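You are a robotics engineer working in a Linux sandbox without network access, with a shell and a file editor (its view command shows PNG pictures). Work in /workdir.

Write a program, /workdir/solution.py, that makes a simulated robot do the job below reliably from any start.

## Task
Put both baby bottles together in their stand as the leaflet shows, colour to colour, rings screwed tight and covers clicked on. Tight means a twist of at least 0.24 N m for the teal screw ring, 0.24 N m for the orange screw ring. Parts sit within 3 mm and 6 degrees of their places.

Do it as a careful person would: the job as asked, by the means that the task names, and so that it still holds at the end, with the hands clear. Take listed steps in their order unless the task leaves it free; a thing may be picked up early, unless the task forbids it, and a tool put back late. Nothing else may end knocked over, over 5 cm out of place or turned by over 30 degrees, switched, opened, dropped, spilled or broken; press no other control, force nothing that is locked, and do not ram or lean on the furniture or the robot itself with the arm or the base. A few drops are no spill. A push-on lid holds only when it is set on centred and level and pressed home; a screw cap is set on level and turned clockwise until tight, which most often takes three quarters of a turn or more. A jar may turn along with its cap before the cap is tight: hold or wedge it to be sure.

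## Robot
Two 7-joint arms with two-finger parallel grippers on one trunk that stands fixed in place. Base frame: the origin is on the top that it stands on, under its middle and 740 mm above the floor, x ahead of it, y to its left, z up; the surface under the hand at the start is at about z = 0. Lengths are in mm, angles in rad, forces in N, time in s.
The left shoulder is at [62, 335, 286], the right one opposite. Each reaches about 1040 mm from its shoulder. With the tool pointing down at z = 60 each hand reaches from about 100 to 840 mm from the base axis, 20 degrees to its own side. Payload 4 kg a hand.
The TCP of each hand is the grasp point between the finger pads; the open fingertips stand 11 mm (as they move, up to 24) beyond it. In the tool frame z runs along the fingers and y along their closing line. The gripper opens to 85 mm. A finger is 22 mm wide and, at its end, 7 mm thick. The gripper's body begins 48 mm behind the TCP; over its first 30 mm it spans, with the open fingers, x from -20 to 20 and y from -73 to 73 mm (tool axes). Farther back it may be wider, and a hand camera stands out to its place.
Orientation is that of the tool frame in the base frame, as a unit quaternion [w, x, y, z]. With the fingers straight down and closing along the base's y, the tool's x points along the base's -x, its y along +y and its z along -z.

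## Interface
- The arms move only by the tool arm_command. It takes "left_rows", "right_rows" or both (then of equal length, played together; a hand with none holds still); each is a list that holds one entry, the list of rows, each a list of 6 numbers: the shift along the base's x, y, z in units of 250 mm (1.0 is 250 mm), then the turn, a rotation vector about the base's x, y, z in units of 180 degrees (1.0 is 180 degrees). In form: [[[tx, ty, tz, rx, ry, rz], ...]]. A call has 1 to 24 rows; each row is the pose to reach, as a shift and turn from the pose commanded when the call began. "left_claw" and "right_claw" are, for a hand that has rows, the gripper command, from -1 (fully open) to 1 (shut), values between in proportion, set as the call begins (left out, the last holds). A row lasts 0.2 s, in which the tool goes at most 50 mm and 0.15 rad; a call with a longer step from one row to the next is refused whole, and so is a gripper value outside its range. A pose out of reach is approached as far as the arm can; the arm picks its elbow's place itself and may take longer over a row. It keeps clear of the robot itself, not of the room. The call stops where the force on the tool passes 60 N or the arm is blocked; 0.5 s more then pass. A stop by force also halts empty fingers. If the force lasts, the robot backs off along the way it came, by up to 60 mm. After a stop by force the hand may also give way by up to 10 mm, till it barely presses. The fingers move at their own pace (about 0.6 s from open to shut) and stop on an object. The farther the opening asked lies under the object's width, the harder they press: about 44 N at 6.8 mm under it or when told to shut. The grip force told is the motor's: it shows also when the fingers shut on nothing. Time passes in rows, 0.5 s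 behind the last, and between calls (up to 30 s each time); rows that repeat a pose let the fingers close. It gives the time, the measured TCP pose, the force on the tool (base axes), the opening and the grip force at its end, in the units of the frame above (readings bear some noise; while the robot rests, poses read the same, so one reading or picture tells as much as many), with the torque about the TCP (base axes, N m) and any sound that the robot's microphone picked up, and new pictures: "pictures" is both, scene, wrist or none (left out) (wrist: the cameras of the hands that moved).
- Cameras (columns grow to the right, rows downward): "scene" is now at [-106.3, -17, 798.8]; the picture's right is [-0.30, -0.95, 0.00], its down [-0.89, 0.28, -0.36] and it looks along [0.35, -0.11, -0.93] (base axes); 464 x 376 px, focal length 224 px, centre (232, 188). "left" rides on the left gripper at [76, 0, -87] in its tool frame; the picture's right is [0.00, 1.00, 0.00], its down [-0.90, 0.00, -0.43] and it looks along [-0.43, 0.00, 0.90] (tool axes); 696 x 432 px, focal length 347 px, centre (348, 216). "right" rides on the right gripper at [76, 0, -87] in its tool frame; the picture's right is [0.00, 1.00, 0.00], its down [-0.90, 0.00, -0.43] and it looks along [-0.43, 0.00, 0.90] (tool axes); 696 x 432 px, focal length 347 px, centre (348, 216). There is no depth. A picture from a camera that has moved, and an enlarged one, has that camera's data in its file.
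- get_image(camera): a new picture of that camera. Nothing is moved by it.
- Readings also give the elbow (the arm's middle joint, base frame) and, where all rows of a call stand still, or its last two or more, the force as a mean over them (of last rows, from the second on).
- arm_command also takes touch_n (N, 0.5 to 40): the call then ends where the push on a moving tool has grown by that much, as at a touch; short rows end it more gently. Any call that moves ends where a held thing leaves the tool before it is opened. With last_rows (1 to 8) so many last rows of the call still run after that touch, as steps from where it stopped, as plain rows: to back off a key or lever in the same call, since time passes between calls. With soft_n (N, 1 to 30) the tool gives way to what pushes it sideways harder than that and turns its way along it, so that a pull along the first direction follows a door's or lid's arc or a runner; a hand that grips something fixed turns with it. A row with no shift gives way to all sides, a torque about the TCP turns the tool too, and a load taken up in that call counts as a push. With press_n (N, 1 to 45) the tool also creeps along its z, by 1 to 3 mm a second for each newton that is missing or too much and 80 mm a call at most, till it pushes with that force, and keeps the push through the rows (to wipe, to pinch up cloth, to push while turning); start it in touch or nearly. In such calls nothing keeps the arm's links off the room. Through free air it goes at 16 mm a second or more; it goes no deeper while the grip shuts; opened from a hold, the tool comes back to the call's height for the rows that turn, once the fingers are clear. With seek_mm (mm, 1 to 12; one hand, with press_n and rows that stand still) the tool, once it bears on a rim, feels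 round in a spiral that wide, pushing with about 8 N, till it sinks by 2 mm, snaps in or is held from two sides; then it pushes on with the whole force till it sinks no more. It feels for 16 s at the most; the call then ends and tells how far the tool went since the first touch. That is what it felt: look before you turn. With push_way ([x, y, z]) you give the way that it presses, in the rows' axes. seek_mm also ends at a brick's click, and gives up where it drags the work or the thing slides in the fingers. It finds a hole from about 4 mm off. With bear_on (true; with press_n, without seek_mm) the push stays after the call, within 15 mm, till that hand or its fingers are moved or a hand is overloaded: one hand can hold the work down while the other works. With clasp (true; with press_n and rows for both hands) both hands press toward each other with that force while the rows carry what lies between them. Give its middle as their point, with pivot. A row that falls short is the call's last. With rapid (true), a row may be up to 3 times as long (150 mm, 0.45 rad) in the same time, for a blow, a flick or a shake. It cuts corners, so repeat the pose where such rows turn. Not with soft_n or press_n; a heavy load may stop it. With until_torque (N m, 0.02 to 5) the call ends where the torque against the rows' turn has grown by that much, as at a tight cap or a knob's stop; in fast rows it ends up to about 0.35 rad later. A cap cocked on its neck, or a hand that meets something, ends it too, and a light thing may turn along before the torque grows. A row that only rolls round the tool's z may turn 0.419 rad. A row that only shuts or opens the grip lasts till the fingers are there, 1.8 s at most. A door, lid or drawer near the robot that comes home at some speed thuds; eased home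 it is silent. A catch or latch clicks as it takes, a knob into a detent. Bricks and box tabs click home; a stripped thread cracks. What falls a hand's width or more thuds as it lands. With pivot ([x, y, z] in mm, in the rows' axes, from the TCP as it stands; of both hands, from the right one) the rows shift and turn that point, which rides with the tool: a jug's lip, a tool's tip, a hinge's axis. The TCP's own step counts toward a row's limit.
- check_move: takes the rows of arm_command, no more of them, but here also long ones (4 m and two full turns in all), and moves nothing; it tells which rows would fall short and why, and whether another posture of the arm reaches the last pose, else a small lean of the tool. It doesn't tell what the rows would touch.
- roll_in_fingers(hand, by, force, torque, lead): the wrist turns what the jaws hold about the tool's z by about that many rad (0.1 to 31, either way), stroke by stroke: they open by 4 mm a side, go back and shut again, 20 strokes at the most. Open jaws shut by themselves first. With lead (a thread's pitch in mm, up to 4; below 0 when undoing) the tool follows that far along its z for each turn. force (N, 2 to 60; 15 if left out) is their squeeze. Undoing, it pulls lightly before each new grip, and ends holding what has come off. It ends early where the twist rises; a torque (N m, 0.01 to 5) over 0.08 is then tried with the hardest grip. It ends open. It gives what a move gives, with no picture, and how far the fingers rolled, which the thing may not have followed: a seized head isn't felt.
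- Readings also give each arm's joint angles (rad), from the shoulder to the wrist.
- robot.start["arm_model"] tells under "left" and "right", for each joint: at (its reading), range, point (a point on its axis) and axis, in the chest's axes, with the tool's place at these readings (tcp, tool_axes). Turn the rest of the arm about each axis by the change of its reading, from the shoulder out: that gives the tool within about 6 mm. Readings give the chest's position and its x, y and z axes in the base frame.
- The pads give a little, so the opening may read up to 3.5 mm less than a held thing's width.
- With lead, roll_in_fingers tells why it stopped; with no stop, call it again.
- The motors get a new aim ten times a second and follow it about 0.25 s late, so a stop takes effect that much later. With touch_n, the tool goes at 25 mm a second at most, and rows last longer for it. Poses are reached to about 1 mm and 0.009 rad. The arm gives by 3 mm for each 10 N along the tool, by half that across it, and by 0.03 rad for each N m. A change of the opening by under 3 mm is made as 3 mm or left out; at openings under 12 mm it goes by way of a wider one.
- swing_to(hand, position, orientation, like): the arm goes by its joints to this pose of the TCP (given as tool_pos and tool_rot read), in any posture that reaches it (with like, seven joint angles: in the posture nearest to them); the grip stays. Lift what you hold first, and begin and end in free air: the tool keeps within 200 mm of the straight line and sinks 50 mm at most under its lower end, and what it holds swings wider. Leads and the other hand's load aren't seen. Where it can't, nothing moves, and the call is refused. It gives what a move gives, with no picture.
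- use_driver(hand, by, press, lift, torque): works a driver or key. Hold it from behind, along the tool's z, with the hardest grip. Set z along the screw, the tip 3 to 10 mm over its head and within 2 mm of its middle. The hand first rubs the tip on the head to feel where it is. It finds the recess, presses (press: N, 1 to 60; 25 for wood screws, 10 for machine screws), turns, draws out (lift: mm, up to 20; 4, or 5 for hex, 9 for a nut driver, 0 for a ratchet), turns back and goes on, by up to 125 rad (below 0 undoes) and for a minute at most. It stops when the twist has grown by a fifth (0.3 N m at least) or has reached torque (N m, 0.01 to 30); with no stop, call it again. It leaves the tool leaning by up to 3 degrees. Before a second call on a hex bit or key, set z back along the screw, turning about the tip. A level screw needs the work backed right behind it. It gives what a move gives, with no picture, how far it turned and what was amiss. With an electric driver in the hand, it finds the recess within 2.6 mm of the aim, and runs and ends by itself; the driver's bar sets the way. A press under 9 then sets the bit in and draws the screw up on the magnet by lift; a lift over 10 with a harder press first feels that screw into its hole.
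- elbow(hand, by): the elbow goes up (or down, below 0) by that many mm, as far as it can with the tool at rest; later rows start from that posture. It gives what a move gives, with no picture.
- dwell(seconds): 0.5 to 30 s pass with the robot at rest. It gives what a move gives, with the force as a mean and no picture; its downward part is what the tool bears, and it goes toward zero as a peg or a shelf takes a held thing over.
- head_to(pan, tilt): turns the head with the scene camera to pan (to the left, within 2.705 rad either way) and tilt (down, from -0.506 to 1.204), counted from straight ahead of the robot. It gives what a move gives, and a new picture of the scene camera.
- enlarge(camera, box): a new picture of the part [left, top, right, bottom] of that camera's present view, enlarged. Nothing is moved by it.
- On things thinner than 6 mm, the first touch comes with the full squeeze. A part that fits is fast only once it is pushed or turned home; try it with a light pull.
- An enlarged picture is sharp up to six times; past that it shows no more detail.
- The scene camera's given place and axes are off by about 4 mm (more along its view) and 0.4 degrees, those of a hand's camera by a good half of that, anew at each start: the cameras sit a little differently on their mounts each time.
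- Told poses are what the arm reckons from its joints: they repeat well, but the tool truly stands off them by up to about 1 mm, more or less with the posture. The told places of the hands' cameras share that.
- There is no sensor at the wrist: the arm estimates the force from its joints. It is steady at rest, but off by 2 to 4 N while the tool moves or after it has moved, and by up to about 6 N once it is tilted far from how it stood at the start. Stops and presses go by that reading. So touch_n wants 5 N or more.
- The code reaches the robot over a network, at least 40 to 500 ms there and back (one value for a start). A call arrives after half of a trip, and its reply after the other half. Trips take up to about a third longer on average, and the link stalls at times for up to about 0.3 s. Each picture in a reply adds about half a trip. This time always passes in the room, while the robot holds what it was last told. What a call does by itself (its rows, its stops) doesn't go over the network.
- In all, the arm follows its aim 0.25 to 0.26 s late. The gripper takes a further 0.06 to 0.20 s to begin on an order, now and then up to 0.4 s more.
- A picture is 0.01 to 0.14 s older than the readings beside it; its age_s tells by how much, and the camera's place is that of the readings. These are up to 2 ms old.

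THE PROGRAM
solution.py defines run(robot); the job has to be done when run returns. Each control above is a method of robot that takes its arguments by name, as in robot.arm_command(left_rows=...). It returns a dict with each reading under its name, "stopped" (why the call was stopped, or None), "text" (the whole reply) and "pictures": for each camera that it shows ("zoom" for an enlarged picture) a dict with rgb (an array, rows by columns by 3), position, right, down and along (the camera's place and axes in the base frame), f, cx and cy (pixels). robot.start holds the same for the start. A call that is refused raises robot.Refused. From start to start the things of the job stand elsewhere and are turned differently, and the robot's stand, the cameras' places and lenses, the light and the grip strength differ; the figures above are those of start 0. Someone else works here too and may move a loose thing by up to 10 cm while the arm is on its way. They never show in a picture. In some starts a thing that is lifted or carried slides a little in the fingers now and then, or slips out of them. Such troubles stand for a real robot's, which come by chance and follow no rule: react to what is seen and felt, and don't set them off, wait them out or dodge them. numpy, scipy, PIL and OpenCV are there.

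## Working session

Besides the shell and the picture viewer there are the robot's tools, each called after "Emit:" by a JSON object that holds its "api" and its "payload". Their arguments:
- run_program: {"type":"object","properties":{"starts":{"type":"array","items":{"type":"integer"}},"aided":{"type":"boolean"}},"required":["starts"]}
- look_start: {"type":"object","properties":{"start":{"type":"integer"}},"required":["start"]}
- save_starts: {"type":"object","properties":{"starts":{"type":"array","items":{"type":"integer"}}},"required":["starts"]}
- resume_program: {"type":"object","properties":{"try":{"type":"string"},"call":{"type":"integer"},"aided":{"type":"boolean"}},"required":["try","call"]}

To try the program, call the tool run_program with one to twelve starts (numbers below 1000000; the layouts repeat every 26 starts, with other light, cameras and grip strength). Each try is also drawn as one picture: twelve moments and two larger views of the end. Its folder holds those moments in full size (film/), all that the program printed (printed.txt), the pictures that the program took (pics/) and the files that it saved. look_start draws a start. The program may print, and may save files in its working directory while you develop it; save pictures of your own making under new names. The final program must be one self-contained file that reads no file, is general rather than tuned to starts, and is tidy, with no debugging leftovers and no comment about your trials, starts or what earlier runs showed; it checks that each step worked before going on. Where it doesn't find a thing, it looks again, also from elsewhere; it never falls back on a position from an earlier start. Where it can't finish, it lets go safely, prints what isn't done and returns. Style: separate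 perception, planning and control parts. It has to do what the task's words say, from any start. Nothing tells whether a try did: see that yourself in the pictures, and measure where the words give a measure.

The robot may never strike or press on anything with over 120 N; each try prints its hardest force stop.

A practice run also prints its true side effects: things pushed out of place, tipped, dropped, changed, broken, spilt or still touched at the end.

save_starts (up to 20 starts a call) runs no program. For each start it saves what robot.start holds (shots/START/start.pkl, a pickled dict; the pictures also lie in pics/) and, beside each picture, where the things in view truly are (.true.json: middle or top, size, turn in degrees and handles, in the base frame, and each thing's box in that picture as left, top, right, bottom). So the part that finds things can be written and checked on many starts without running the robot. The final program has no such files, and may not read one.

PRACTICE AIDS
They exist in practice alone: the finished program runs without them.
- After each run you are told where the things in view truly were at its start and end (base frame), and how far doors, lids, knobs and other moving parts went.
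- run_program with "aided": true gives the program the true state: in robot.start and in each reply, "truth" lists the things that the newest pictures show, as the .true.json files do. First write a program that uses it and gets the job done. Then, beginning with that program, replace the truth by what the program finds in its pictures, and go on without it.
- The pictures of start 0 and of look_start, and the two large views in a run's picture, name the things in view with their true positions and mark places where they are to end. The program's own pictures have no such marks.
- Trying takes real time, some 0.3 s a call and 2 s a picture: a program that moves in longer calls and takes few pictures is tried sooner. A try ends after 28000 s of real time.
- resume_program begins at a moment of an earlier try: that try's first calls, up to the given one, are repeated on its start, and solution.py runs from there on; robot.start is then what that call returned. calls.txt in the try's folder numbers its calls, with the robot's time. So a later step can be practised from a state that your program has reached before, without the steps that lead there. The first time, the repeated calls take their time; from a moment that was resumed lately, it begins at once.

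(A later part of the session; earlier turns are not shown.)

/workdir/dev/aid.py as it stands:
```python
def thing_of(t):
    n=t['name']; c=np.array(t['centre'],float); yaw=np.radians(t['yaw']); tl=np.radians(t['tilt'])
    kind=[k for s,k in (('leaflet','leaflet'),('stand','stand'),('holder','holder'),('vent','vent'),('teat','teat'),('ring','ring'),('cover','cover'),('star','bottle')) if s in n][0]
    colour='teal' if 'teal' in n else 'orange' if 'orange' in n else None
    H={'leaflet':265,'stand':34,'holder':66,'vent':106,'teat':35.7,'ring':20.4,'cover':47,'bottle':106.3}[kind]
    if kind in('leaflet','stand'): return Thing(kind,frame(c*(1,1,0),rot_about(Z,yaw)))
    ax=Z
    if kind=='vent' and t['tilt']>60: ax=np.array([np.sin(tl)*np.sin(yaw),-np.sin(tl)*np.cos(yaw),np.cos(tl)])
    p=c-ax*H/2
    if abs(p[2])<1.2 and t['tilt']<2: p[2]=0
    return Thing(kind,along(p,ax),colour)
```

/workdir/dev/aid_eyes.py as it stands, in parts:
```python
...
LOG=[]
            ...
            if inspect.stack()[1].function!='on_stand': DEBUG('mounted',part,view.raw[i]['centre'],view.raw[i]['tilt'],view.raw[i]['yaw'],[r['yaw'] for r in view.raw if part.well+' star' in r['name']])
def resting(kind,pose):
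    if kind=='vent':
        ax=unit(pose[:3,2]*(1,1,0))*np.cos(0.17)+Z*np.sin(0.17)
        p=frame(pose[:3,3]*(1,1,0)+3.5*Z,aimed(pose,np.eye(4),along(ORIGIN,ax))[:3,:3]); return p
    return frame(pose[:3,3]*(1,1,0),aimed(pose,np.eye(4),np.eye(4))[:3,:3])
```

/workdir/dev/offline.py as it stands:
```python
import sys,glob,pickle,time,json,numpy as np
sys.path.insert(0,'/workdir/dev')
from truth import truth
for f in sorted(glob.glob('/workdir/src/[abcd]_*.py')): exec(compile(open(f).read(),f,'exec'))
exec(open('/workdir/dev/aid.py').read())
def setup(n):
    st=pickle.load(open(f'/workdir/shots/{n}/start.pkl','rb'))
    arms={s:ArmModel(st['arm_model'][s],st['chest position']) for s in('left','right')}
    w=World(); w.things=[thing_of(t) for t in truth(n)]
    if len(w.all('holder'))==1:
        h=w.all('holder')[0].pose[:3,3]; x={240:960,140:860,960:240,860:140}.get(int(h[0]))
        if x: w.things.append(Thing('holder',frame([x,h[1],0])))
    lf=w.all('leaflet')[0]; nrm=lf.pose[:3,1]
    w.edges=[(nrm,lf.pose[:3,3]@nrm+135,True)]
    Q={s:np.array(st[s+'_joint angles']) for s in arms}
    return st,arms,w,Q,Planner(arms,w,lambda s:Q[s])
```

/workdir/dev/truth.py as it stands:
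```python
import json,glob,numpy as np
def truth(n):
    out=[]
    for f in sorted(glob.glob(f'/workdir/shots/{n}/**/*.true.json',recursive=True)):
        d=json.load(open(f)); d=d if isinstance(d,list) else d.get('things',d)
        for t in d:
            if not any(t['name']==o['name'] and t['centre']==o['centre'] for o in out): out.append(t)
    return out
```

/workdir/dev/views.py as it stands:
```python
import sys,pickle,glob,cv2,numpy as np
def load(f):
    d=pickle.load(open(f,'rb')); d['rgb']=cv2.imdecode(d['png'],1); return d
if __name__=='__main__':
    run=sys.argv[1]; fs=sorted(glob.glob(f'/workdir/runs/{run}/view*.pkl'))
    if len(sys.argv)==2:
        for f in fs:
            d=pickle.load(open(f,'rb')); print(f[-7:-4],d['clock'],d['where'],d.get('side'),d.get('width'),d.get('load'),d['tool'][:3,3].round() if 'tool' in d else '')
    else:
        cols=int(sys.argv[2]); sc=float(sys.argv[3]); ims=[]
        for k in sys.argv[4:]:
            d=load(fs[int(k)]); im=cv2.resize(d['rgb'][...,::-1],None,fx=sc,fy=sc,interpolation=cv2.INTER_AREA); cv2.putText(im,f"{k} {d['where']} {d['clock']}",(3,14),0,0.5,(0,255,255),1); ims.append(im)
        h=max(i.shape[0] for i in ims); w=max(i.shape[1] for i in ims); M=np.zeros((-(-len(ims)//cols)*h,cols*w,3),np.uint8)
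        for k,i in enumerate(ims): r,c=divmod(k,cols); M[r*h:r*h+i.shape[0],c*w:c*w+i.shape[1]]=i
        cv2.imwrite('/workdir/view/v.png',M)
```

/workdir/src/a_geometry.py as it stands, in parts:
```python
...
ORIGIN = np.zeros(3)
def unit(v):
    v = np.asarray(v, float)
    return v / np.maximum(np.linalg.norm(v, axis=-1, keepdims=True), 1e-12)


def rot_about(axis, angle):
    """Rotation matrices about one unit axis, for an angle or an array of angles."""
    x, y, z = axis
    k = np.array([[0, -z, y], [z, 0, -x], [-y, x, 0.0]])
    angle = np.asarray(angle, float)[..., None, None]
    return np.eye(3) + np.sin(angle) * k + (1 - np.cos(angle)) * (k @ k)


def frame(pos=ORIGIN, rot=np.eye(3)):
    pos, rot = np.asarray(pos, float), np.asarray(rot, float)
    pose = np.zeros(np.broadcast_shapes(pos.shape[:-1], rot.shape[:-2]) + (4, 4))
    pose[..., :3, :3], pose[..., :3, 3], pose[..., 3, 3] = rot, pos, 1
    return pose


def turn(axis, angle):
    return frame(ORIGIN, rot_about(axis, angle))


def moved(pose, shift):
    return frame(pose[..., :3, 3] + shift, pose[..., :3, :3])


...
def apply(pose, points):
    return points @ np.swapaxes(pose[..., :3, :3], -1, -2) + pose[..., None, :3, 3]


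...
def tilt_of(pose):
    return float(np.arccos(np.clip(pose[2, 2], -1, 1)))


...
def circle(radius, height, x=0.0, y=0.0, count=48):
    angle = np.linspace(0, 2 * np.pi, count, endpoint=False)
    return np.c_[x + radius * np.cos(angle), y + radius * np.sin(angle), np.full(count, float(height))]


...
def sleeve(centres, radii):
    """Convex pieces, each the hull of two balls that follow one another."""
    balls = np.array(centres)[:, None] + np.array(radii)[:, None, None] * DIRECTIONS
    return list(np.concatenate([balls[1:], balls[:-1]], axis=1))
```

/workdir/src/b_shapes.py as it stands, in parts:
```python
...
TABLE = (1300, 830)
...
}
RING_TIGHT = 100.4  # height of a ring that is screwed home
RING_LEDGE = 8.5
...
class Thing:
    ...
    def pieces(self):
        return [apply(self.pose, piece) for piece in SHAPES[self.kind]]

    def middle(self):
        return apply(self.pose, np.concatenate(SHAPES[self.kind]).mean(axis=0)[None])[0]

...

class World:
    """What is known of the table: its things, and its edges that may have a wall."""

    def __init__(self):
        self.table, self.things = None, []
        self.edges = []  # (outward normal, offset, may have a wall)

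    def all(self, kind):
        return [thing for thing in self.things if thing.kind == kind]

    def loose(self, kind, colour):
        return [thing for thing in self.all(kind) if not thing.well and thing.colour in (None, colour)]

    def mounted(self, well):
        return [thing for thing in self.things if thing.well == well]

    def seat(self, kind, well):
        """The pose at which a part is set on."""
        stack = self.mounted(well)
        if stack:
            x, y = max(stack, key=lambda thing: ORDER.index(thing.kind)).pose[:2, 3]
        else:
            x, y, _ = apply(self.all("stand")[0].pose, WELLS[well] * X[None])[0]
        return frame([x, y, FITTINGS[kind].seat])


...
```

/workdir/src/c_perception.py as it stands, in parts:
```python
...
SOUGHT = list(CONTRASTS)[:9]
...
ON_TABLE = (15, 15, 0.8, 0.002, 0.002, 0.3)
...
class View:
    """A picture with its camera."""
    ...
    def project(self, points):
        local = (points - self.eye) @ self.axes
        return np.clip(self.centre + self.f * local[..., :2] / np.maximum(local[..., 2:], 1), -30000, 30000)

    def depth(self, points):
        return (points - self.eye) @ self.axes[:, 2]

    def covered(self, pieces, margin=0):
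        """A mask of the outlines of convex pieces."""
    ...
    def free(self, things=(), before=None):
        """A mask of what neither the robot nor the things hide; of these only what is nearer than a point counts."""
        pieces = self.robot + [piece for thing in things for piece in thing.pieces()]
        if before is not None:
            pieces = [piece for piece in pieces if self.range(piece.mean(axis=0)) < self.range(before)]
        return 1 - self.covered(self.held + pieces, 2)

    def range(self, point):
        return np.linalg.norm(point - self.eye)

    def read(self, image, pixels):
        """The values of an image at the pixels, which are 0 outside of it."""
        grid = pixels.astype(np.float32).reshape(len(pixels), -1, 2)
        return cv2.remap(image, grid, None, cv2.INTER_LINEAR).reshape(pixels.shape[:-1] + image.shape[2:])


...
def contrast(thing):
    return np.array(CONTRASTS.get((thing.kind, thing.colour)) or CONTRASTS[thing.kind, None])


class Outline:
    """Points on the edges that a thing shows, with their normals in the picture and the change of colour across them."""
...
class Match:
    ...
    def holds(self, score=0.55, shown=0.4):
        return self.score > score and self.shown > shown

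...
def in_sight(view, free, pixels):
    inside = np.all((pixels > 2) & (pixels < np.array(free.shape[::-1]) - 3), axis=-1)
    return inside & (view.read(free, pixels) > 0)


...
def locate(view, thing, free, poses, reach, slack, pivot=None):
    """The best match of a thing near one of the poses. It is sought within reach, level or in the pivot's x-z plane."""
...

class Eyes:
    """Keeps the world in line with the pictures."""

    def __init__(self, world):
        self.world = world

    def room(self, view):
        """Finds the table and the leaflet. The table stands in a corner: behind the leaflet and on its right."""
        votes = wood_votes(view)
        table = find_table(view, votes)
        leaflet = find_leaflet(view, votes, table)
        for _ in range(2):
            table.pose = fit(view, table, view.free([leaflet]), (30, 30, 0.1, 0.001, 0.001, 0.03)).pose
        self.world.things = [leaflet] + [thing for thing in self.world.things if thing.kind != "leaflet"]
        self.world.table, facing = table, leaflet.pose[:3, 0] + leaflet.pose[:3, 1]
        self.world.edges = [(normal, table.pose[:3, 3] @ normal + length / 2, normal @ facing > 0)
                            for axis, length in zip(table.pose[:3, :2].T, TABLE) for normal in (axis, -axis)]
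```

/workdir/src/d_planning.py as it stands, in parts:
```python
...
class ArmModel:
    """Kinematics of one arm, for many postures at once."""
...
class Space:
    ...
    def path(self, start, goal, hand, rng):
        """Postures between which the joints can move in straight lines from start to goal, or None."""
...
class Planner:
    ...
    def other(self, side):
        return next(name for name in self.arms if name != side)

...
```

Emit:
{"api": "run_program", "payload": {"starts": [52,53,54,55,56,57,58,59,60,61,62,63], "aided": true}}

```text
start 52: the program ran to its end; ended at 36 s after 27 calls; force stops 0; side effects: none; picture: runs/025_start52/film.png
truly, at the start (base frame, mm): bottle stand middle [215.0, -200.0, 17.0], turned -90.0 degrees; teal star bottle middle [375.0, -69.0, 53.0], turned -165.0 degrees; vent tube middle [166.0, 222.0, 12.0], turned -155.0 degrees; bottle teat middle [138.0, 22.0, 18.0], turned 102.0 degrees; orange star bottle middle [362.0, -223.0, 53.0], turned 35.0 degrees; bottle teat middle [179.0, -70.0, 18.0], turned 166.0 degrees; teal screw ring middle [211.0, 26.0, 10.0], turned -94.0 degrees; teal bottle cover middle [409.0, 153.0, 24.0], turned 97.0 degrees; orange screw ring middle [275.0, -365.0, 10.0], turned -11.0 degrees; orange bottle cover middle [80.0, -182.0, 24.0], turned 133.0 degrees; bottle leaflet middle [539.0, -225.0, 133.0], turned -93.0 degrees; tube holder middle [275.0, 160.0, 33.0], turned 180.0 degrees
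truly, at the end (base frame, mm): bottle stand middle [215.0, -200.0, 17.0], turned -90.0 degrees; teal star bottle middle [375.0, -69.0, 53.0], turned -165.0 degrees; vent tube middle [166.0, 222.0, 12.0], turned -155.0 degrees; bottle teat middle [138.0, 22.0, 18.0], turned 102.0 degrees; orange star bottle middle [362.0, -223.0, 53.0], turned 35.0 degrees; vent tube middle [241.0, -585.0, 12.0], turned -38.0 degrees; bottle teat middle [179.0, -70.0, 18.0], turned 166.0 degrees; teal screw ring middle [211.0, 26.0, 10.0], turned -94.0 degrees; teal bottle cover middle [409.0, 153.0, 24.0], turned 97.0 degrees; orange screw ring middle [275.0, -365.0, 10.0], turned -11.0 degrees; orange bottle cover middle [80.0, -182.0, 24.0], turned 133.0 degrees; tube holder middle [275.0, 160.0, 33.0], turned 180.0 degrees
9 tiles [ 301. -194.]

start 53: the program ran to its end; ended at 28 s after 21 calls; force stops 0; side effects: none; picture: runs/025_start53/film.png
truly, at the start (base frame, mm): bottle stand middle [537.0, -3.0, 17.0], turned 51.0 degrees; teal star bottle middle [532.0, -211.0, 53.0], turned -102.0 degrees; vent tube middle [237.0, 113.0, 12.0], turned 14.0 degrees; bottle teat middle [347.0, -46.0, 18.0], turned 168.0 degrees; orange star bottle middle [824.0, -226.0, 53.0], turned -143.0 degrees; vent tube middle [670.0, -67.0, 12.0], turned 178.0 degrees; bottle teat middle [675.0, 95.0, 18.0], turned 153.0 degrees; teal screw ring middle [361.0, -146.0, 10.0], turned 141.0 degrees; teal bottle cover middle [355.0, 115.0, 24.0], turned 84.0 degrees; orange screw ring middle [771.0, -58.0, 10.0], turned -177.0 degrees; orange bottle cover middle [657.0, -254.0, 24.0], turned 56.0 degrees; bottle leaflet middle [533.0, 291.0, 133.0], turned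 0.0 degrees; tube holder middle [240.0, -25.0, 33.0], turned -90.0 degrees
truly, at the end (base frame, mm): bottle stand middle [537.0, -3.0, 17.0], turned 51.0 degrees; teal star bottle middle [532.0, -211.0, 53.0], turned -102.0 degrees; vent tube middle [237.0, 113.0, 12.0], turned 14.0 degrees; bottle teat middle [347.0, -46.0, 18.0], turned 168.0 degrees; vent tube middle [670.0, -67.0, 12.0], turned 178.0 degrees; bottle teat middle [675.0, 95.0, 18.0], turned 153.0 degrees; teal screw ring middle [361.0, -146.0, 10.0], turned 141.0 degrees; teal bottle cover middle [355.0, 115.0, 24.0], turned 84.0 degrees; orange screw ring middle [771.0, -58.0, 10.0], turned -177.0 degrees; orange bottle cover middle [657.0, -254.0, 24.0], turned 56.0 degrees; tube holder middle [240.0, -25.0, 33.0], turned -90.0 degrees
6 tiles [596.  22.]

start 54: the program ran to its end; ended at 25 s after 16 calls; force stops 0; side effects: none; picture: runs/025_start54/film.png
truly, at the start (base frame, mm): bottle stand middle [521.0, -63.0, 17.0], turned 108.0 degrees; teal star bottle middle [126.0, 123.0, 53.0], turned -77.0 degrees; vent tube middle [388.0, -7.0, 12.0], turned -89.0 degrees; bottle teat middle [373.0, -72.0, 18.0], turned -142.0 degrees; orange star bottle middle [888.0, -208.0, 53.0], turned -97.0 degrees; vent tube middle [709.0, -199.0, 12.0], turned 132.0 degrees; bottle teat middle [614.0, -240.0, 18.0], turned 19.0 degrees; teal screw ring middle [232.0, -122.0, 10.0], turned -41.0 degrees; teal bottle cover middle [435.0, -222.0, 24.0], turned -60.0 degrees; orange screw ring middle [823.0, 53.0, 10.0], turned 83.0 degrees; orange bottle cover middle [682.0, 16.0, 24.0], turned 120.0 degrees; bottle leaflet middle [600.0, 200.0, 133.0], turned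 1.0 degrees; tube holder middle [140.0, -25.0, 33.0], turned -90.0 degrees
truly, at the end (base frame, mm): bottle stand middle [521.0, -63.0, 17.0], turned 108.0 degrees; teal star bottle middle [126.0, 123.0, 53.0], turned -77.0 degrees; vent tube middle [388.0, -7.0, 12.0], turned -89.0 degrees; bottle teat middle [373.0, -72.0, 18.0], turned -142.0 degrees; orange star bottle middle [888.0, -208.0, 53.0], turned -97.0 degrees; vent tube middle [709.0, -199.0, 12.0], turned 132.0 degrees; bottle teat middle [614.0, -240.0, 18.0], turned 19.0 degrees; teal screw ring middle [232.0, -122.0, 10.0], turned -41.0 degrees; teal bottle cover middle [435.0, -222.0, 24.0], turned -60.0 degrees; orange screw ring middle [823.0, 53.0, 10.0], turned 83.0 degrees; orange bottle cover middle [682.0, 16.0, 24.0], turned 120.0 degrees; bottle leaflet middle [600.0, 200.0, 133.0], turned 1.0 degrees; tube holder middle [860.0, -25.0, 33.0], turned -90.0 degrees
6 tiles [502.   7.]

start 55: the program ran to its end; ended at 20 s after 17 calls; force stops 0; side effects: none; picture: runs/025_start55/film.png
truly, at the start (base frame, mm): bottle stand middle [610.0, -57.0, 17.0], turned 176.0 degrees; teal star bottle middle [482.0, -317.0, 53.0], turned 173.0 degrees; vent tube middle [337.0, -57.0, 12.0], turned 32.0 degrees; bottle teat middle [305.0, -182.0, 18.0], turned 45.0 degrees; orange star bottle middle [594.0, -171.0, 53.0], turned -109.0 degrees; vent tube middle [720.0, -227.0, 12.0], turned -31.0 degrees; bottle teat middle [821.0, -108.0, 18.0], turned -100.0 degrees; teal screw ring middle [493.0, -195.0, 10.0], turned -31.0 degrees; teal bottle cover middle [444.0, 32.0, 24.0], turned 173.0 degrees; orange screw ring middle [1001.0, -168.0, 10.0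], turned 48.0 degrees; orange bottle cover middle [599.0, 51.0, 24.0], turned 17.0 degrees; bottle leaflet middle [721.0, 231.0, 133.0], turned 3.0 degrees; tube holder middle [240.0, -25.0, 33.0], turned -90.0 degrees
truly, at the end (base frame, mm): bottle stand middle [610.0, -57.0, 17.0], turned 176.0 degrees; teal star bottle middle [482.0, -317.0, 53.0], turned 173.0 degrees; vent tube middle [337.0, -57.0, 12.0], turned 32.0 degrees; bottle teat middle [305.0, -182.0, 18.0], turned 45.0 degrees; orange star bottle middle [594.0, -171.0, 53.0], turned -109.0 degrees; vent tube middle [720.0, -227.0, 12.0], turned -31.0 degrees; teal screw ring middle [493.0, -195.0, 10.0], turned -31.0 degrees; teal bottle cover middle [444.0, 32.0, 24.0], turned 173.0 degrees; orange bottle cover middle [599.0, 51.0, 24.0], turned 17.0 degrees; tube holder middle [240.0, -25.0, 33.0], turned -90.0 degrees
6 tiles [598.   2.]

start 56: the program ran to its end; ended at 22 s after 17 calls; force stops 0; side effects: none; picture: runs/025_start56/film.png
truly, at the start (base frame, mm): bottle stand middle [637.0, -194.0, 17.0], turned 116.0 degrees; teal star bottle middle [359.0, 77.0, 53.0], turned 103.0 degrees; vent tube middle [445.0, -208.0, 12.0], turned 20.0 degrees; bottle teat middle [435.0, -82.0, 18.0], turned 166.0 degrees; orange star bottle middle [493.0, 90.0, 53.0], turned -128.0 degrees; vent tube middle [842.0, -84.0, 12.0], turned 98.0 degrees; bottle teat middle [712.0, 32.0, 18.0], turned -64.0 degrees; teal screw ring middle [131.0, 4.0, 10.0], turned -109.0 degrees; teal bottle cover middle [335.0, -274.0, 24.0], turned -166.0 degrees; orange screw ring middle [817.0, 131.0, 10.0], turned 59.0 degrees; orange bottle cover middle [616.0, 44.0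, 24.0], turned 165.0 degrees; bottle leaflet middle [678.0, 288.0, 133.0], turned -2.0 degrees; tube holder middle [240.0, -25.0, 33.0], turned -90.0 degrees
truly, at the end (base frame, mm): bottle stand middle [637.0, -194.0, 17.0], turned 116.0 degrees; teal star bottle middle [359.0, 77.0, 53.0], turned 103.0 degrees; vent tube middle [445.0, -208.0, 12.0], turned 20.0 degrees; bottle teat middle [435.0, -82.0, 18.0], turned 166.0 degrees; orange star bottle middle [493.0, 90.0, 53.0], turned -128.0 degrees; vent tube middle [842.0, -84.0, 12.0], turned 98.0 degrees; bottle teat middle [712.0, 32.0, 18.0], turned -64.0 degrees; teal screw ring middle [131.0, 4.0, 10.0], turned -109.0 degrees; teal bottle cover middle [335.0, -274.0, 24.0], turned -166.0 degrees; orange screw ring middle [817.0, 131.0, 10.0], turned 59.0 degrees; orange bottle cover middle [616.0, 44.0, 24.0], turned 165.0 degrees; tube holder middle [240.0, -25.0, 33.0], turned -90.0 degrees
6 tiles [603.  10.]

start 57: the program ran to its end; ended at 19 s after 19 calls; force stops 0; side effects: none; picture: runs/025_start57/film.png
truly, at the start (base frame, mm): bottle stand middle [478.0, -176.0, 17.0], turned -88.0 degrees; teal star bottle middle [39.0, -170.0, 53.0], turned 36.0 degrees; vent tube middle [177.0, -146.0, 12.0], turned 134.0 degrees; bottle teat middle [597.0, -249.0, 18.0], turned 63.0 degrees; orange star bottle middle [675.0, -5.0, 53.0], turned 174.0 degrees; vent tube middle [668.0, -133.0, 12.0], turned 78.0 degrees; bottle teat middle [788.0, -250.0, 18.0], turned -164.0 degrees; teal screw ring middle [283.0, 80.0, 10.0], turned -11.0 degrees; teal bottle cover middle [323.0, -63.0, 24.0], turned -82.0 degrees; orange screw ring middle [677.0, 94.0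, 10.0], turned -115.0 degrees; orange bottle cover middle [558.0, 21.0, 24.0], turned -56.0 degrees; bottle leaflet middle [573.0, 275.0, 133.0], turned 2.0 degrees
truly, at the end (base frame, mm): bottle stand middle [478.0, -176.0, 17.0], turned -88.0 degrees; teal star bottle middle [39.0, -170.0, 53.0], turned 36.0 degrees; vent tube middle [177.0, -146.0, 12.0], turned 134.0 degrees; bottle teat middle [597.0, -249.0, 18.0], turned 63.0 degrees; orange star bottle middle [675.0, -5.0, 53.0], turned 174.0 degrees; vent tube middle [668.0, -133.0, 12.0], turned 78.0 degrees; bottle teat middle [788.0, -250.0, 18.0], turned -164.0 degrees; teal screw ring middle [283.0, 80.0, 10.0], turned -11.0 degrees; teal bottle cover middle [323.0, -63.0, 24.0], turned -82.0 degrees; orange screw ring middle [677.0, 94.0, 10.0], turned -115.0 degrees; orange bottle cover middle [558.0, 21.0, 24.0], turned -56.0 degrees; bottle leaflet middle [573.0, 275.0, 133.0], turned 2.0 degrees; tube holder middle [860.0, -25.0, 33.0], turned -90.0 degrees; tube holder middle [140.0, -25.0, 33.0], turned -90.0 degrees
9 tiles [489.   1.]
LOOK swing_to was refused: it found no way there; nothing moved

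start 58: the program ran to its end; ended at 27 s after 19 calls; force stops 0; side effects: none; picture: runs/025_start58/film.png
truly, at the start (base frame, mm): bottle stand middle [508.0, 135.0, 17.0], turned -23.0 degrees; teal star bottle middle [577.0, -8.0, 53.0], turned -97.0 degrees; vent tube middle [900.0, -75.0, 12.0], turned 59.0 degrees; bottle teat middle [297.0, 206.0, 18.0], turned 25.0 degrees; orange star bottle middle [355.0, 35.0, 53.0], turned -46.0 degrees; vent tube middle [37.0, -104.0, 12.0], turned 79.0 degrees; bottle teat middle [296.0, -122.0, 18.0], turned 34.0 degrees; teal screw ring middle [695.0, 186.0, 10.0], turned 176.0 degrees; teal bottle cover middle [720.0, 79.0, 24.0], turned 141.0 degrees; orange screw ring middle [494.0, -37.0, 10.0], turned -18.0 degrees; orange bottle cover middle [252.0, 98.0, 24.0], turned -79.0 degrees; bottle leaflet middle [602.0, -275.0, 133.0], turned -174.0 degrees; tube holder middle [140.0, 25.0, 33.0], turned 90.0 degrees
truly, at the end (base frame, mm): bottle stand middle [508.0, 135.0, 17.0], turned -23.0 degrees; teal star bottle middle [577.0, -8.0, 53.0], turned -97.0 degrees; vent tube middle [900.0, -75.0, 12.0], turned 59.0 degrees; bottle teat middle [297.0, 206.0, 18.0], turned 25.0 degrees; orange star bottle middle [355.0, 35.0, 53.0], turned -46.0 degrees; vent tube middle [37.0, -104.0, 12.0], turned 79.0 degrees; bottle teat middle [296.0, -122.0, 18.0], turned 34.0 degrees; teal screw ring middle [695.0, 186.0, 10.0], turned 176.0 degrees; teal bottle cover middle [720.0, 79.0, 24.0], turned 141.0 degrees; orange screw ring middle [494.0, -37.0, 10.0], turned -18.0 degrees; orange bottle cover middle [252.0, 98.0, 24.0], turned -79.0 degrees; tube holder middle [860.0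, 25.0, 33.0], turned 90.0 degrees; bottle leaflet middle [602.0, -275.0, 133.0], turned -174.0 degrees
6 tiles [501.  -0.]

start 59: the program ran to its end; ended at 30 s after 22 calls; force stops 0; side effects: none; picture: runs/025_start59/film.png
truly, at the start (base frame, mm): bottle stand middle [439.0, -32.0, 17.0], turned -157.0 degrees; teal star bottle middle [789.0, 152.0, 53.0], turned -63.0 degrees; vent tube middle [997.0, 84.0, 12.0], turned -99.0 degrees; bottle teat middle [519.0, 192.0, 18.0], turned 150.0 degrees; orange star bottle middle [210.0, -71.0, 53.0], turned -1.0 degrees; vent tube middle [109.0, 184.0, 12.0], turned 15.0 degrees; bottle teat middle [619.0, 102.0, 18.0], turned 140.0 degrees; teal screw ring middle [604.0, 245.0, 10.0], turned 20.0 degrees; teal bottle cover middle [656.0, -49.0, 24.0], turned 143.0 degrees; orange screw ring middle [431.0, 102.0, 10.0], turned 96.0 degrees; orange bottle cover middle [392.0, 215.0, 24.0], turned 117.0 degrees; bottle leaflet middle [475.0, -303.0, 133.0], turned -177.0 degrees; tube holder middle [140.0, 25.0, 33.0], turned 90.0 degrees
truly, at the end (base frame, mm): bottle stand middle [439.0, -32.0, 17.0], turned -157.0 degrees; teal star bottle middle [789.0, 152.0, 53.0], turned -63.0 degrees; vent tube middle [997.0, 84.0, 12.0], turned -99.0 degrees; bottle teat middle [519.0, 192.0, 18.0], turned 150.0 degrees; orange star bottle middle [210.0, -71.0, 53.0], turned -1.0 degrees; vent tube middle [109.0, 184.0, 12.0], turned 15.0 degrees; bottle teat middle [619.0, 102.0, 18.0], turned 140.0 degrees; teal screw ring middle [604.0, 245.0, 10.0], turned 20.0 degrees; teal bottle cover middle [656.0, -49.0, 24.0], turned 143.0 degrees; orange screw ring middle [431.0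, 102.0, 10.0], turned 96.0 degrees; orange bottle cover middle [392.0, 215.0, 24.0], turned 117.0 degrees; tube holder middle [140.0, 25.0, 33.0], turned 90.0 degrees
9 tiles [503.  -8.]

start 60: the program ran to its end; ended at 34 s after 23 calls; force stops 0; side effects: none; picture: runs/025_start60/film.png
truly, at the start (base frame, mm): bottle stand middle [537.0, 125.0, 17.0], turned 17.0 degrees; teal star bottle middle [695.0, 9.0, 53.0], turned -133.0 degrees; vent tube middle [982.0, 25.0, 12.0], turned -164.0 degrees; bottle teat middle [820.0, -127.0, 18.0], turned -142.0 degrees; orange star bottle middle [387.0, 175.0, 53.0], turned 114.0 degrees; vent tube middle [251.0, 175.0, 12.0], turned 123.0 degrees; bottle teat middle [378.0, -36.0, 18.0], turned 48.0 degrees; teal screw ring middle [484.0, -65.0, 10.0], turned 5.0 degrees; teal bottle cover middle [692.0, 127.0, 24.0], turned 108.0 degrees; orange screw ring middle [273.0, -38.0, 10.0], turned -154.0 degrees; orange bottle cover middle [288.0, 49.0, 24.0], turned -64.0 degrees; bottle leaflet middle [492.0, -283.0, 133.0], turned -171.0 degrees; tube holder middle [140.0, 25.0, 33.0], turned 90.0 degrees
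truly, at the end (base frame, mm): bottle stand middle [537.0, 125.0, 17.0], turned 17.0 degrees; teal star bottle middle [695.0, 9.0, 53.0], turned -133.0 degrees; vent tube middle [982.0, 25.0, 12.0], turned -164.0 degrees; bottle teat middle [820.0, -127.0, 18.0], turned -142.0 degrees; orange star bottle middle [387.0, 175.0, 53.0], turned 114.0 degrees; vent tube middle [251.0, 175.0, 12.0], turned 123.0 degrees; bottle teat middle [378.0, -36.0, 18.0], turned 48.0 degrees; teal screw ring middle [484.0, -65.0, 10.0], turned 5.0 degrees; teal bottle cover middle [692.0, 127.0, 24.0], turned 108.0 degrees; orange screw ring middle [273.0, -38.0, 10.0], turned -154.0 degrees; orange bottle cover middle [288.0, 49.0, 24.0], turned -64.0 degrees; bottle leaflet middle [492.0, -283.0, 133.0], turned -171.0 degrees; tube holder middle [860.0, 25.0, 33.0], turned 90.0 degrees; tube holder middle [140.0, 25.0, 33.0], turned 90.0 degrees
9 tiles [501.  -8.]

start 61: the program ran to its end; ended at 28 s after 23 calls; force stops 0; side effects: none; picture: runs/025_start61/film.png
truly, at the start (base frame, mm): bottle stand middle [651.0, -25.0, 17.0], turned 173.0 degrees; teal star bottle middle [871.0, 36.0, 53.0], turned -136.0 degrees; vent tube middle [627.0, 174.0, 12.0], turned -7.0 degrees; bottle teat middle [694.0, 109.0, 18.0], turned -52.0 degrees; orange star bottle middle [488.0, -80.0, 53.0], turned -136.0 degrees; vent tube middle [303.0, -56.0, 12.0], turned 78.0 degrees; bottle teat middle [225.0, -141.0, 18.0], turned -113.0 degrees; teal screw ring middle [749.0, 261.0, 10.0], turned 5.0 degrees; teal bottle cover middle [786.0, 150.0, 24.0], turned 118.0 degrees; orange screw ring middle [338.0, 18.0, 10.0], turned -92.0 degrees; orange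 bottle cover middle [486.0, 114.0, 24.0], turned -120.0 degrees; bottle leaflet middle [704.0, -252.0, 133.0], turned -175.0 degrees; tube holder middle [240.0, 25.0, 33.0], turned 90.0 degrees
truly, at the end (base frame, mm): bottle stand middle [651.0, -25.0, 17.0], turned 173.0 degrees; vent tube middle [627.0, 174.0, 12.0], turned -7.0 degrees; orange star bottle middle [488.0, -80.0, 53.0], turned -136.0 degrees; vent tube middle [303.0, -56.0, 12.0], turned 78.0 degrees; bottle teat middle [225.0, -141.0, 18.0], turned -113.0 degrees; orange screw ring middle [338.0, 18.0, 10.0], turned -92.0 degrees; orange bottle cover middle [486.0, 114.0, 24.0], turned -120.0 degrees; tube holder middle [240.0, 25.0, 33.0], turned 90.0 degrees
9 tiles [594.  -8.]

start 62: the program ran to its end; ended at 25 s after 18 calls; force stops 0; side effects: none; picture: runs/025_start62/film.png
truly, at the start (base frame, mm): bottle stand middle [633.0, -60.0, 17.0], turned 3.0 degrees; teal star bottle middle [339.0, -102.0, 53.0], turned 89.0 degrees; vent tube middle [433.0, 38.0, 12.0], turned 42.0 degrees; bottle teat middle [696.0, -200.0, 18.0], turned 73.0 degrees; orange star bottle middle [579.0, 115.0, 53.0], turned -22.0 degrees; vent tube middle [834.0, -63.0, 12.0], turned -17.0 degrees; bottle teat middle [493.0, -132.0, 18.0], turned 29.0 degrees; teal screw ring middle [606.0, -221.0, 10.0], turned -96.0 degrees; teal bottle cover middle [196.0, -164.0, 24.0], turned -51.0 degrees; orange screw ring middle [779.0, -208.0, 10.0], turned 11.0 degrees; orange bottle cover middle [750.0, 40.0, 24.0], turned 55.0 degrees; bottle leaflet middle [484.0, 292.0, 133.0], turned 2.0 degrees; tube holder middle [240.0, -25.0, 33.0], turned -90.0 degrees
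truly, at the end (base frame, mm): bottle stand middle [633.0, -60.0, 17.0], turned 3.0 degrees; teal star bottle middle [339.0, -102.0, 53.0], turned 89.0 degrees; vent tube middle [433.0, 38.0, 12.0], turned 42.0 degrees; bottle teat middle [696.0, -200.0, 18.0], turned 73.0 degrees; orange star bottle middle [579.0, 115.0, 53.0], turned -22.0 degrees; vent tube middle [834.0, -63.0, 12.0], turned -17.0 degrees; bottle teat middle [493.0, -132.0, 18.0], turned 29.0 degrees; teal screw ring middle [606.0, -221.0, 10.0], turned -96.0 degrees; teal bottle cover middle [196.0, -164.0, 24.0], turned -51.0 degrees; orange screw ring middle [779.0, -208.0, 10.0], turned 11.0 degrees; orange bottle cover middle [750.0, 40.0, 24.0], turned 55.0 degrees; bottle leaflet middle [484.0, 292.0, 133.0], turned 2.0 degrees; tube holder middle [240.0, -25.0, 33.0], turned -90.0 degrees
6 tiles [600.  -3.]

start 63: the program ran to its end; ended at 26 s after 19 calls; force stops 0; side effects: none; picture: runs/025_start63/film.png
truly, at the start (base frame, mm): bottle stand middle [607.0, 7.0, 17.0], turned -175.0 degrees; teal star bottle middle [639.0, -132.0, 53.0], turned -97.0 degrees; vent tube middle [288.0, -206.0, 12.0], turned 45.0 degrees; bottle teat middle [453.0, 13.0, 18.0], turned -19.0 degrees; orange star bottle middle [723.0, 124.0, 53.0], turned 84.0 degrees; vent tube middle [810.0, -37.0, 12.0], turned 61.0 degrees; bottle teat middle [510.0, -200.0, 18.0], turned -2.0 degrees; teal screw ring middle [429.0, -115.0, 10.0], turned -42.0 degrees; teal bottle cover middle [356.0, 47.0, 24.0], turned 30.0 degrees; orange screw ring middle [710.0, -212.0, 10.0], turned 158.0 degrees; orange bottle cover middle [939.0, -221.0, 24.0], turned -1.0 degrees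; bottle leaflet middle [699.0, 302.0, 133.0], turned 2.0 degrees; tube holder middle [240.0, -25.0, 33.0], turned -90.0 degrees
truly, at the end (base frame, mm): bottle stand middle [607.0, 7.0, 17.0], turned -175.0 degrees; teal star bottle middle [639.0, -132.0, 53.0], turned -97.0 degrees; vent tube middle [288.0, -206.0, 12.0], turned 45.0 degrees; bottle teat middle [453.0, 13.0, 18.0], turned -19.0 degrees; orange star bottle middle [723.0, 124.0, 53.0], turned 84.0 degrees; vent tube middle [810.0, -37.0, 12.0], turned 61.0 degrees; bottle teat middle [510.0, -200.0, 18.0], turned -2.0 degrees; teal screw ring middle [429.0, -115.0, 10.0], turned -42.0 degrees; teal bottle cover middle [356.0, 47.0, 24.0], turned 30.0 degrees; orange screw ring middle [710.0, -212.0, 10.0], turned 158.0 degrees; orange bottle cover middle [939.0, -221.0, 24.0], turned -1.0 degrees; tube holder middle [960.0, -25.0, 33.0], turned -90.0 degrees; bottle leaflet middle [699.0, 302.0, 133.0], turned 2.0 degrees
9 tiles [601.  -4.]
```

```bash
cd /workdir
python3 - <<'E'
s=open('/workdir/src/b_shapes.py').read()
s=s.replace('''RING_TIGHT =''','''RESTS = {  # the tilts at which a kind of thing lies still, the usual one first
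    "bottle": (0, 1.57), "vent": (1.4,), "teat": (0, 1.97), "ring": (0, 1.75, np.pi), "cover": (0, 1.62, np.pi),
    "stand": (0,), "holder": (0,),
}
RING_TIGHT =''')
s=s.replace('''class World:''','''def resting(kind, pose):
    """The nearest pose in which a thing lies still on the table, with its middle over the same place."""
    tilt = min(RESTS[kind], key=lambda rest: abs(rest - tilt_of(pose)))
    axis = np.sin(tilt) * unit(pose[:3, 2] * (1, 1, 0)) + np.cos(tilt) * Z
    thing = Thing(kind, frame(ORIGIN, rot_between(pose[:3, 2], axis) @ pose[:3, :3]))
    x, y, _ = Thing(kind, pose).middle() - thing.middle()
    return moved(thing.pose, (x, y, -np.concatenate(thing.pieces())[:, 2].min()))


class World:''')
open('/workdir/src/b_shapes.py','w').write(s)
a=open('/workdir/src/a_geometry.py').read()
a=a.replace('''def frame(pos''','''def rot_between(a, b):
    """The least rotation that takes one direction into another."""
    cross = np.cross(a, b)
    return rot_about(unit(cross), np.arctan2(np.linalg.norm(cross), a @ b))


def frame(pos''',1)
open('/workdir/src/a_geometry.py','w').write(a)
c=open('/workdir/src/c_perception.py').read()
c=c.replace('''class Eyes:''','''class TableMap:
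    """The table top as a view shows it from near enough, in its contrast to the bare wood."""
    STEP = 4

    def __init__(self, view, table, known):
        x, y = np.meshgrid(*(np.arange(-length / 2 + 10, length / 2 - 10, self.STEP) for length in TABLE))
        self.view, self.points = view, apply(table.pose, np.stack([x, y, 0 * x], axis=-1))
        self.pixels = view.project(self.points)
        ranges = np.linalg.norm(self.points - view.eye, axis=-1)
        self.open = (ranges < 2.3 * view.f) & (ranges < 2.3 * view.eye[2]) & (view.depth(self.points) > 0)
        self.close(view.free(known))
        colour = view.read(view.colour, self.pixels)
        self.wood = np.median(colour[self.open], axis=0) if self.open.any() else ORIGIN
        coded = np.clip(128 + 250 * (colour - self.wood) * self.open[..., None], 0, 255).astype(np.uint8)
        self.contrast = colour - self.wood - (cv2.medianBlur(coded, 45) - 128.0) / 250

    def close(self, free):
        self.open &= in_sight(self.view, free, self.pixels)

    def spots(self, thing, count):
        """The places where the thing's colour shows most, at the height of its middle."""
        size = np.sqrt(np.ptp(thing.pieces()[0][:, :2], axis=0).prod()) if thing.kind != "vent" else 36
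        likeness = np.exp(-unlikeness(self.contrast, contrast(thing))**2 / 2) * self.open
        likeness = cv2.GaussianBlur(likeness.astype(np.float32), (0, 0), 0.3 * size / self.STEP)
        peaks = (likeness > 0.13) & (likeness == ndimage.maximum_filter(likeness, int(size / self.STEP)))
        points = self.points[peaks][np.argsort(-likeness[peaks])[:count]]
        return points + (self.view.eye - points) * thing.middle()[2] / self.view.eye[2]


def unlikeness(seen, usual):
    spread = 0.02 + 0.3 * np.linalg.norm(usual[1:])
    return np.linalg.norm((seen - usual) / (0.45, spread, spread), axis=-1)


def shows_colour(view, thing, free):
    """Whether a thing on the table stands out from it in its own colour."""
    outline = Outline(view, thing)
    pixels, normals = view.project(outline.points[:outline.outer]), outline.normals[:outline.outer]
    across = max(1.5, 2.5 * view.f / view.range(thing.middle())) * normals
    change = (view.read(view.colour, pixels - across) - view.read(view.colour, pixels + 1.5 * across))
    sight = in_sight(view, free, pixels + 1.5 * across)
    return unlikeness(np.median(change[sight], axis=0), contrast(thing)) if sight.any() else 9


def star_colour(view, bottle, others, wood):
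    """The colour of a bottle's stars, or None if they do not tell."""
    _, red, blue = (view.colour[(view.covered(bottle.pieces()) & view.free(others)) > 0] - wood).T
    counts = {"teal": np.sum((red < -0.33) & (blue < 0.4)), "orange": np.sum((red - blue > 0.12) & (red > 0.02))}
    most, least = sorted(counts, key=counts.get, reverse=True)
    return most if counts[most] > 2 * counts[least] + 0.01 * len(red) else None


def discover(view, table, known):
    """The things on the table in a view, beyond the known ones."""
    top, found = TableMap(view, table, known), []
    for usual in (True, False):
        for kind, colour in SOUGHT:
            for spot in top.spots(Thing(kind, resting(kind, np.eye(4)), colour), 5):
                if top.open.any() and not any(np.linalg.norm((spot - t.middle())[:2]) < 30 for t in found):
                    thing, match = identify(view, Thing(kind, None, colour), spot, usual, known + found)
                    if thing:
                        LOG.append((thing, match, usual, shows_colour(view, thing, view.free(known + found, spot))))
                    if thing and match.holds(0.7, 0.5) and LOG[-1][3] < 1.6:
                        if kind == "bottle":
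                            thing.colour = star_colour(view, thing, known + found, top.wood)
                        found.append(thing)
                        top.close(1 - view.covered(thing.pieces(), 3))
    return found


def identify(view, thing, spot, usual, others):
    """Fits a thing at a spot, lying in its usual way or in any other."""
    tilts = RESTS[thing.kind][:1] if usual else RESTS[thing.kind][1:]
    poses = []
    for tilt in tilts:
        count = 24 if thing.kind in ("vent", "stand") else 12 if 0 < tilt < 3 else 1
        for heading in np.arange(count) * 2 * np.pi / count:
            pose = resting(thing.kind, turn(Z, heading) @ turn(Y, tilt))
            poses.append(moved(pose, (spot - Thing(thing.kind, pose).middle()) * (1, 1, 0)))
    if not poses:
        return None, None
    match = locate(view, replace(thing, pose=poses[0]), view.free(others, spot), poses, 24 if thing.kind in ("bottle", "stand") else 12, ON_TABLE)
    return replace(thing, pose=match.pose), match


class Eyes:''')
open('/workdir/src/c_perception.py','w').write(c)
A=open('/workdir/dev/aid_eyes.py').read()
open('/workdir/dev/aid_eyes.py','w').write(A[:A.index('def resting')])
E
cat > dev/t_disc.py <<'E'
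import sys; sys.path.insert(0,'/workdir/dev')
from offline import *
from views import load
MAST_PIECES = sleeve([(0, 0, 0), (10, 0, 100), (-85, 0, 440.0)], [55, 60, 28])
def draw(im,v,t,col):
    o=Outline(v,t)
    for p in v.project(o.points): cv2.circle(im,(int(round(p[0]*4)),int(round(p[1]*4))),2,col,-1,shift=2)
verbose='-v' in sys.argv; ROWS=[]
for run in [a for a in sys.argv[1:] if a[0]!='-']:
    st=pickle.load(open(f'/workdir/runs/{run}/start.pkl','rb')); arms={s:ArmModel(st['arm_model'][s],st['chest position']) for s in('left','right')}
    d=load(f'/workdir/runs/{run}/view000.pkl'); v=View(d); rb=MAST_PIECES+[p for s in arms for p in arms[s].pieces(d['Q'][s])]; v.robot=rb
    W=World(); Eyes(W).room(v); T=[thing_of(t) for t in d['truth'] if 'leaflet' not in t['name']]
    d=load(f'/workdir/runs/{run}/view001.pkl'); v=View(d); v.robot=rb; LOG=[]; t0=time.process_time()
    F=discover(v,W.table,W.things); dt=time.process_time()-t0
    def near(t): 
        c=[(np.linalg.norm(t.middle()-u.middle()),i) for i,u in enumerate(T) if u.kind==t.kind and (u.colour==t.colour or t.kind=='bottle')]; return min(c) if c else (999,0)
    ok=[near(t)[1] for t in F if near(t)[0]<20]
    print(run,round(dt,1),'missed',[(str(u),u.middle()[:2].round().tolist()) for i,u in enumerate(T) if i not in ok],'false',[(str(t),t.middle()[:2].round().tolist(),round(tilt_of(t.pose),1)) for t in F if near(t)[0]>=20],'wrong',[(str(t),str(T[near(t)[1]])) for t in F if near(t)[0]<20 and (t.colour!=T[near(t)[1]].colour or np.abs(t.pose-T[near(t)[1]].pose)[:3,2 if t.kind!='stand' else 0].max()>0.15)],'maxerr',round(max(near(t)[0] for t in F if near(t)[0]<20),1))
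    for t,m,usual,cl in LOG: ROWS.append((t.kind,t.colour if t.kind!='bottle' else None,usual,near(t)[0]<20 and usual,m.score,m.shown,cl))
    if verbose:
        for t,m,usual,cl in LOG: print('  ',t,t.middle()[:2].round(),usual,round(m.score,2),round(m.shown,2),round(cl,2),round(near(t)[0]))
    im=np.ascontiguousarray(d['rgb'][...,::-1])
    for t in F: draw(im,v,t,(0,255,0))
    cv2.imwrite(f'/workdir/view/{run[-2:]}.png',im)
for k in sorted({r[:2] for r in ROWS},key=str):
    f=lambda sel:' '.join(f'{r[4]:.2f}/{r[6]:.1f}' for r in sel)
    R=[r for r in ROWS if r[:2]==k]
    print(k,'TRUE',f(sorted([r for r in R if r[3]],key=lambda r:r[4])[:4]),'maxcol',round(max([r[6] for r in R if r[3]]+[0]),1),'| FALSE',f(sorted([r for r in R if not r[3] and r[2]],key=lambda r:-r[4])[:4]),'| tipped',f(sorted([r for r in R if not r[2]],key=lambda r:-r[4])[:3]))
E
OMP_NUM_THREADS=1 python3 dev/t_disc.py 025_start{52..63}
```

```text
Traceback (most recent call last):
  File "/workdir/dev/t_disc.py", line 14, in <module>
    F=discover(v,W.table,W.things); dt=time.process_time()-t0
  File "/workdir/src/c_perception.py", line 313, in discover
    LOG.append((thing, match, usual, shows_colour(view, thing, view.free(known + found, spot))))
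    ^^^
NameError: name 'LOG' is not defined
```

```bash
cd /workdir; echo "LOG=[]" >> dev/offline.py; sed -i 's/LOG=\[\]; t0/LOG.clear(); t0/' dev/t_disc.py; OMP_NUM_THREADS=1 python3 dev/t_disc.py 025_start{52..63}
```

```text
025_start52 2.9 missed [('orange bottle', [362.0, -223.0])] false [('holder', [269.0, 166.0], 0.0)] wrong [] maxerr 9.7
025_start53 3.4 missed [('teal bottle', [532.0, -211.0]), ('vent', [671.0, -39.0])] false [('holder', [238.0, -17.0], 0.0), ('holder', [957.0, -12.0], 0.0)] wrong [('teat', 'teat'), ('orange cover', 'orange cover')] maxerr 13.2
025_start54 2.8 missed [('vent', [360.0, -7.0]), ('orange cover', [682.0, 16.0])] false [('holder', [846.0, -28.0], 0.0), ('holder', [140.0, -25.0], 0.0), ('holder', [153.0, 137.0], 0.0), ('orange cover', [650.0, 12.0], 1.6)] wrong [('orange ring', 'orange ring')] maxerr 16.9
025_start55 2.4 missed [('vent', [706.0, -251.0]), ('orange ring', [1001.0, -168.0])] false [('holder', [239.0, -31.0], 0.0), ('holder', [958.0, -33.0], 0.0), ('orange ring', [980.0, -176.0], 1.7)] wrong [] maxerr 10.3
025_start56 2.7 missed [('vent', [455.0, -234.0]), ('vent', [870.0, -80.0])] false [('holder', [971.0, -23.0], 0.0), ('holder', [245.0, -25.0], 0.0)] wrong [('stand', 'stand'), ('orange ring', 'orange ring')] maxerr 13.3
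025_start57 2.8 missed [('teal bottle', [39.0, -170.0]), ('vent', [695.0, -139.0])] false [('holder', [846.0, -33.0], 0.0), ('holder', [132.0, -34.0], 0.0), ('holder', [47.0, -197.0], 0.0)] wrong [('teat', 'teat')] maxerr 14.6
025_start58 2.4 missed [('stand', [502.0, 138.0]), ('vent', [924.0, -89.0]), ('orange bottle', [355.0, 35.0])] false [('holder', [860.0, 33.0], 0.0), ('holder', [140.0, 32.0], 0.0)] wrong [('bottle', 'teal bottle'), ('teal ring', 'teal ring'), ('orange ring', 'orange ring'), ('orange cover', 'orange cover')] maxerr 19.7
025_start59 2.2 missed [('teal bottle', [789.0, 152.0]), ('vent', [969.0, 88.0]), ('orange bottle', [210.0, -71.0]), ('orange cover', [392.0, 215.0])] false [('holder', [867.0, 27.0], 0.0), ('holder', [143.0, 25.0], 0.0)] wrong [('teal ring', 'teal ring'), ('orange ring', 'orange ring')] maxerr 5.1
025_start60 2.0 missed [('teal bottle', [695.0, 9.0]), ('vent', [974.0, 52.0]), ('orange bottle', [387.0, 175.0])] false [('holder', [867.0, 22.0], 0.0), ('holder', [141.0, 27.0], 0.0)] wrong [('stand', 'stand'), ('orange cover', 'orange cover')] maxerr 16.9
025_start61 2.7 missed [('teal bottle', [871.0, 36.0]), ('vent', [624.0, 146.0]), ('orange bottle', [488.0, -80.0])] false [('holder', [237.0, 29.0], 0.0), ('holder', [952.0, 23.0], 0.0)] wrong [('teal ring', 'teal ring'), ('orange cover', 'orange cover')] maxerr 8.0
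025_start62 2.3 missed [('vent', [826.0, -90.0]), ('orange cover', [750.0, 40.0])] false [('holder', [242.0, -36.0], 0.0), ('holder', [951.0, -34.0], 0.0), ('orange cover', [722.0, 29.0], 1.6)] wrong [] maxerr 11.9
025_start63 3.2 missed [('orange bottle', [723.0, 124.0]), ('vent', [834.0, -50.0])] false [('holder', [244.0, -36.0], 0.0), ('holder', [963.0, -43.0], 0.0), ('orange bottle', [771.0, 116.0], 1.6)] wrong [] maxerr 16.9
('bottle', None) TRUE 0.16/2.1 0.40/1.9 0.50/1.8 0.52/2.8 maxcol 2.8 | FALSE 0.36/1.7 0.35/1.8 0.34/2.0 0.34/1.9 | tipped 0.91/2.0 0.76/0.8 0.74/1.4
('cover', 'orange') TRUE 0.59/1.4 0.66/1.2 0.70/1.1 0.70/1.3 maxcol 2.9 | FALSE 0.53/1.6 0.47/1.9 0.43/1.9 0.37/2.0 | tipped 1.00/1.6 0.98/2.2 0.94/1.3
('cover', 'teal') TRUE 0.84/1.2 0.91/0.9 0.92/0.9 0.92/1.6 maxcol 1.6 | FALSE 0.60/1.0 0.60/1.3 0.58/1.0 0.58/1.9 | tipped 0.46/2.3 0.39/2.9 0.33/2.9
('holder', None) TRUE  maxcol 0 | FALSE 1.00/0.4 1.00/0.4 1.00/0.3 1.00/0.4 | tipped 
('ring', 'orange') TRUE 0.63/1.2 0.68/1.0 0.68/1.2 0.68/1.1 maxcol 1.2 | FALSE  | tipped 1.00/0.9 0.99/1.2 0.98/1.0
('ring', 'teal') TRUE 0.65/1.3 0.67/1.1 0.68/1.4 0.71/0.7 maxcol 1.4 | FALSE 0.40/1.8 0.39/1.7 0.38/1.8 0.37/2.1 | tipped 1.00/1.2 1.00/1.0 0.99/1.4
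('stand', None) TRUE 0.74/0.7 0.74/1.4 0.77/0.9 0.79/0.8 maxcol 1.4 | FALSE 0.46/2.6 0.31/1.6 0.26/2.6 0.23/2.7 | tipped 
('teat', None) TRUE 0.99/1.2 1.00/0.8 1.00/1.1 1.00/1.7 maxcol 1.8 | FALSE  | tipped 0.96/1.3 0.91/1.1
('vent', None) TRUE 0.90/1.0 0.94/0.9 0.96/1.0 0.97/0.6 maxcol 1.0 | FALSE 0.58/1.1 0.56/0.7 0.51/2.5 0.42/3.0 | tipped 
```

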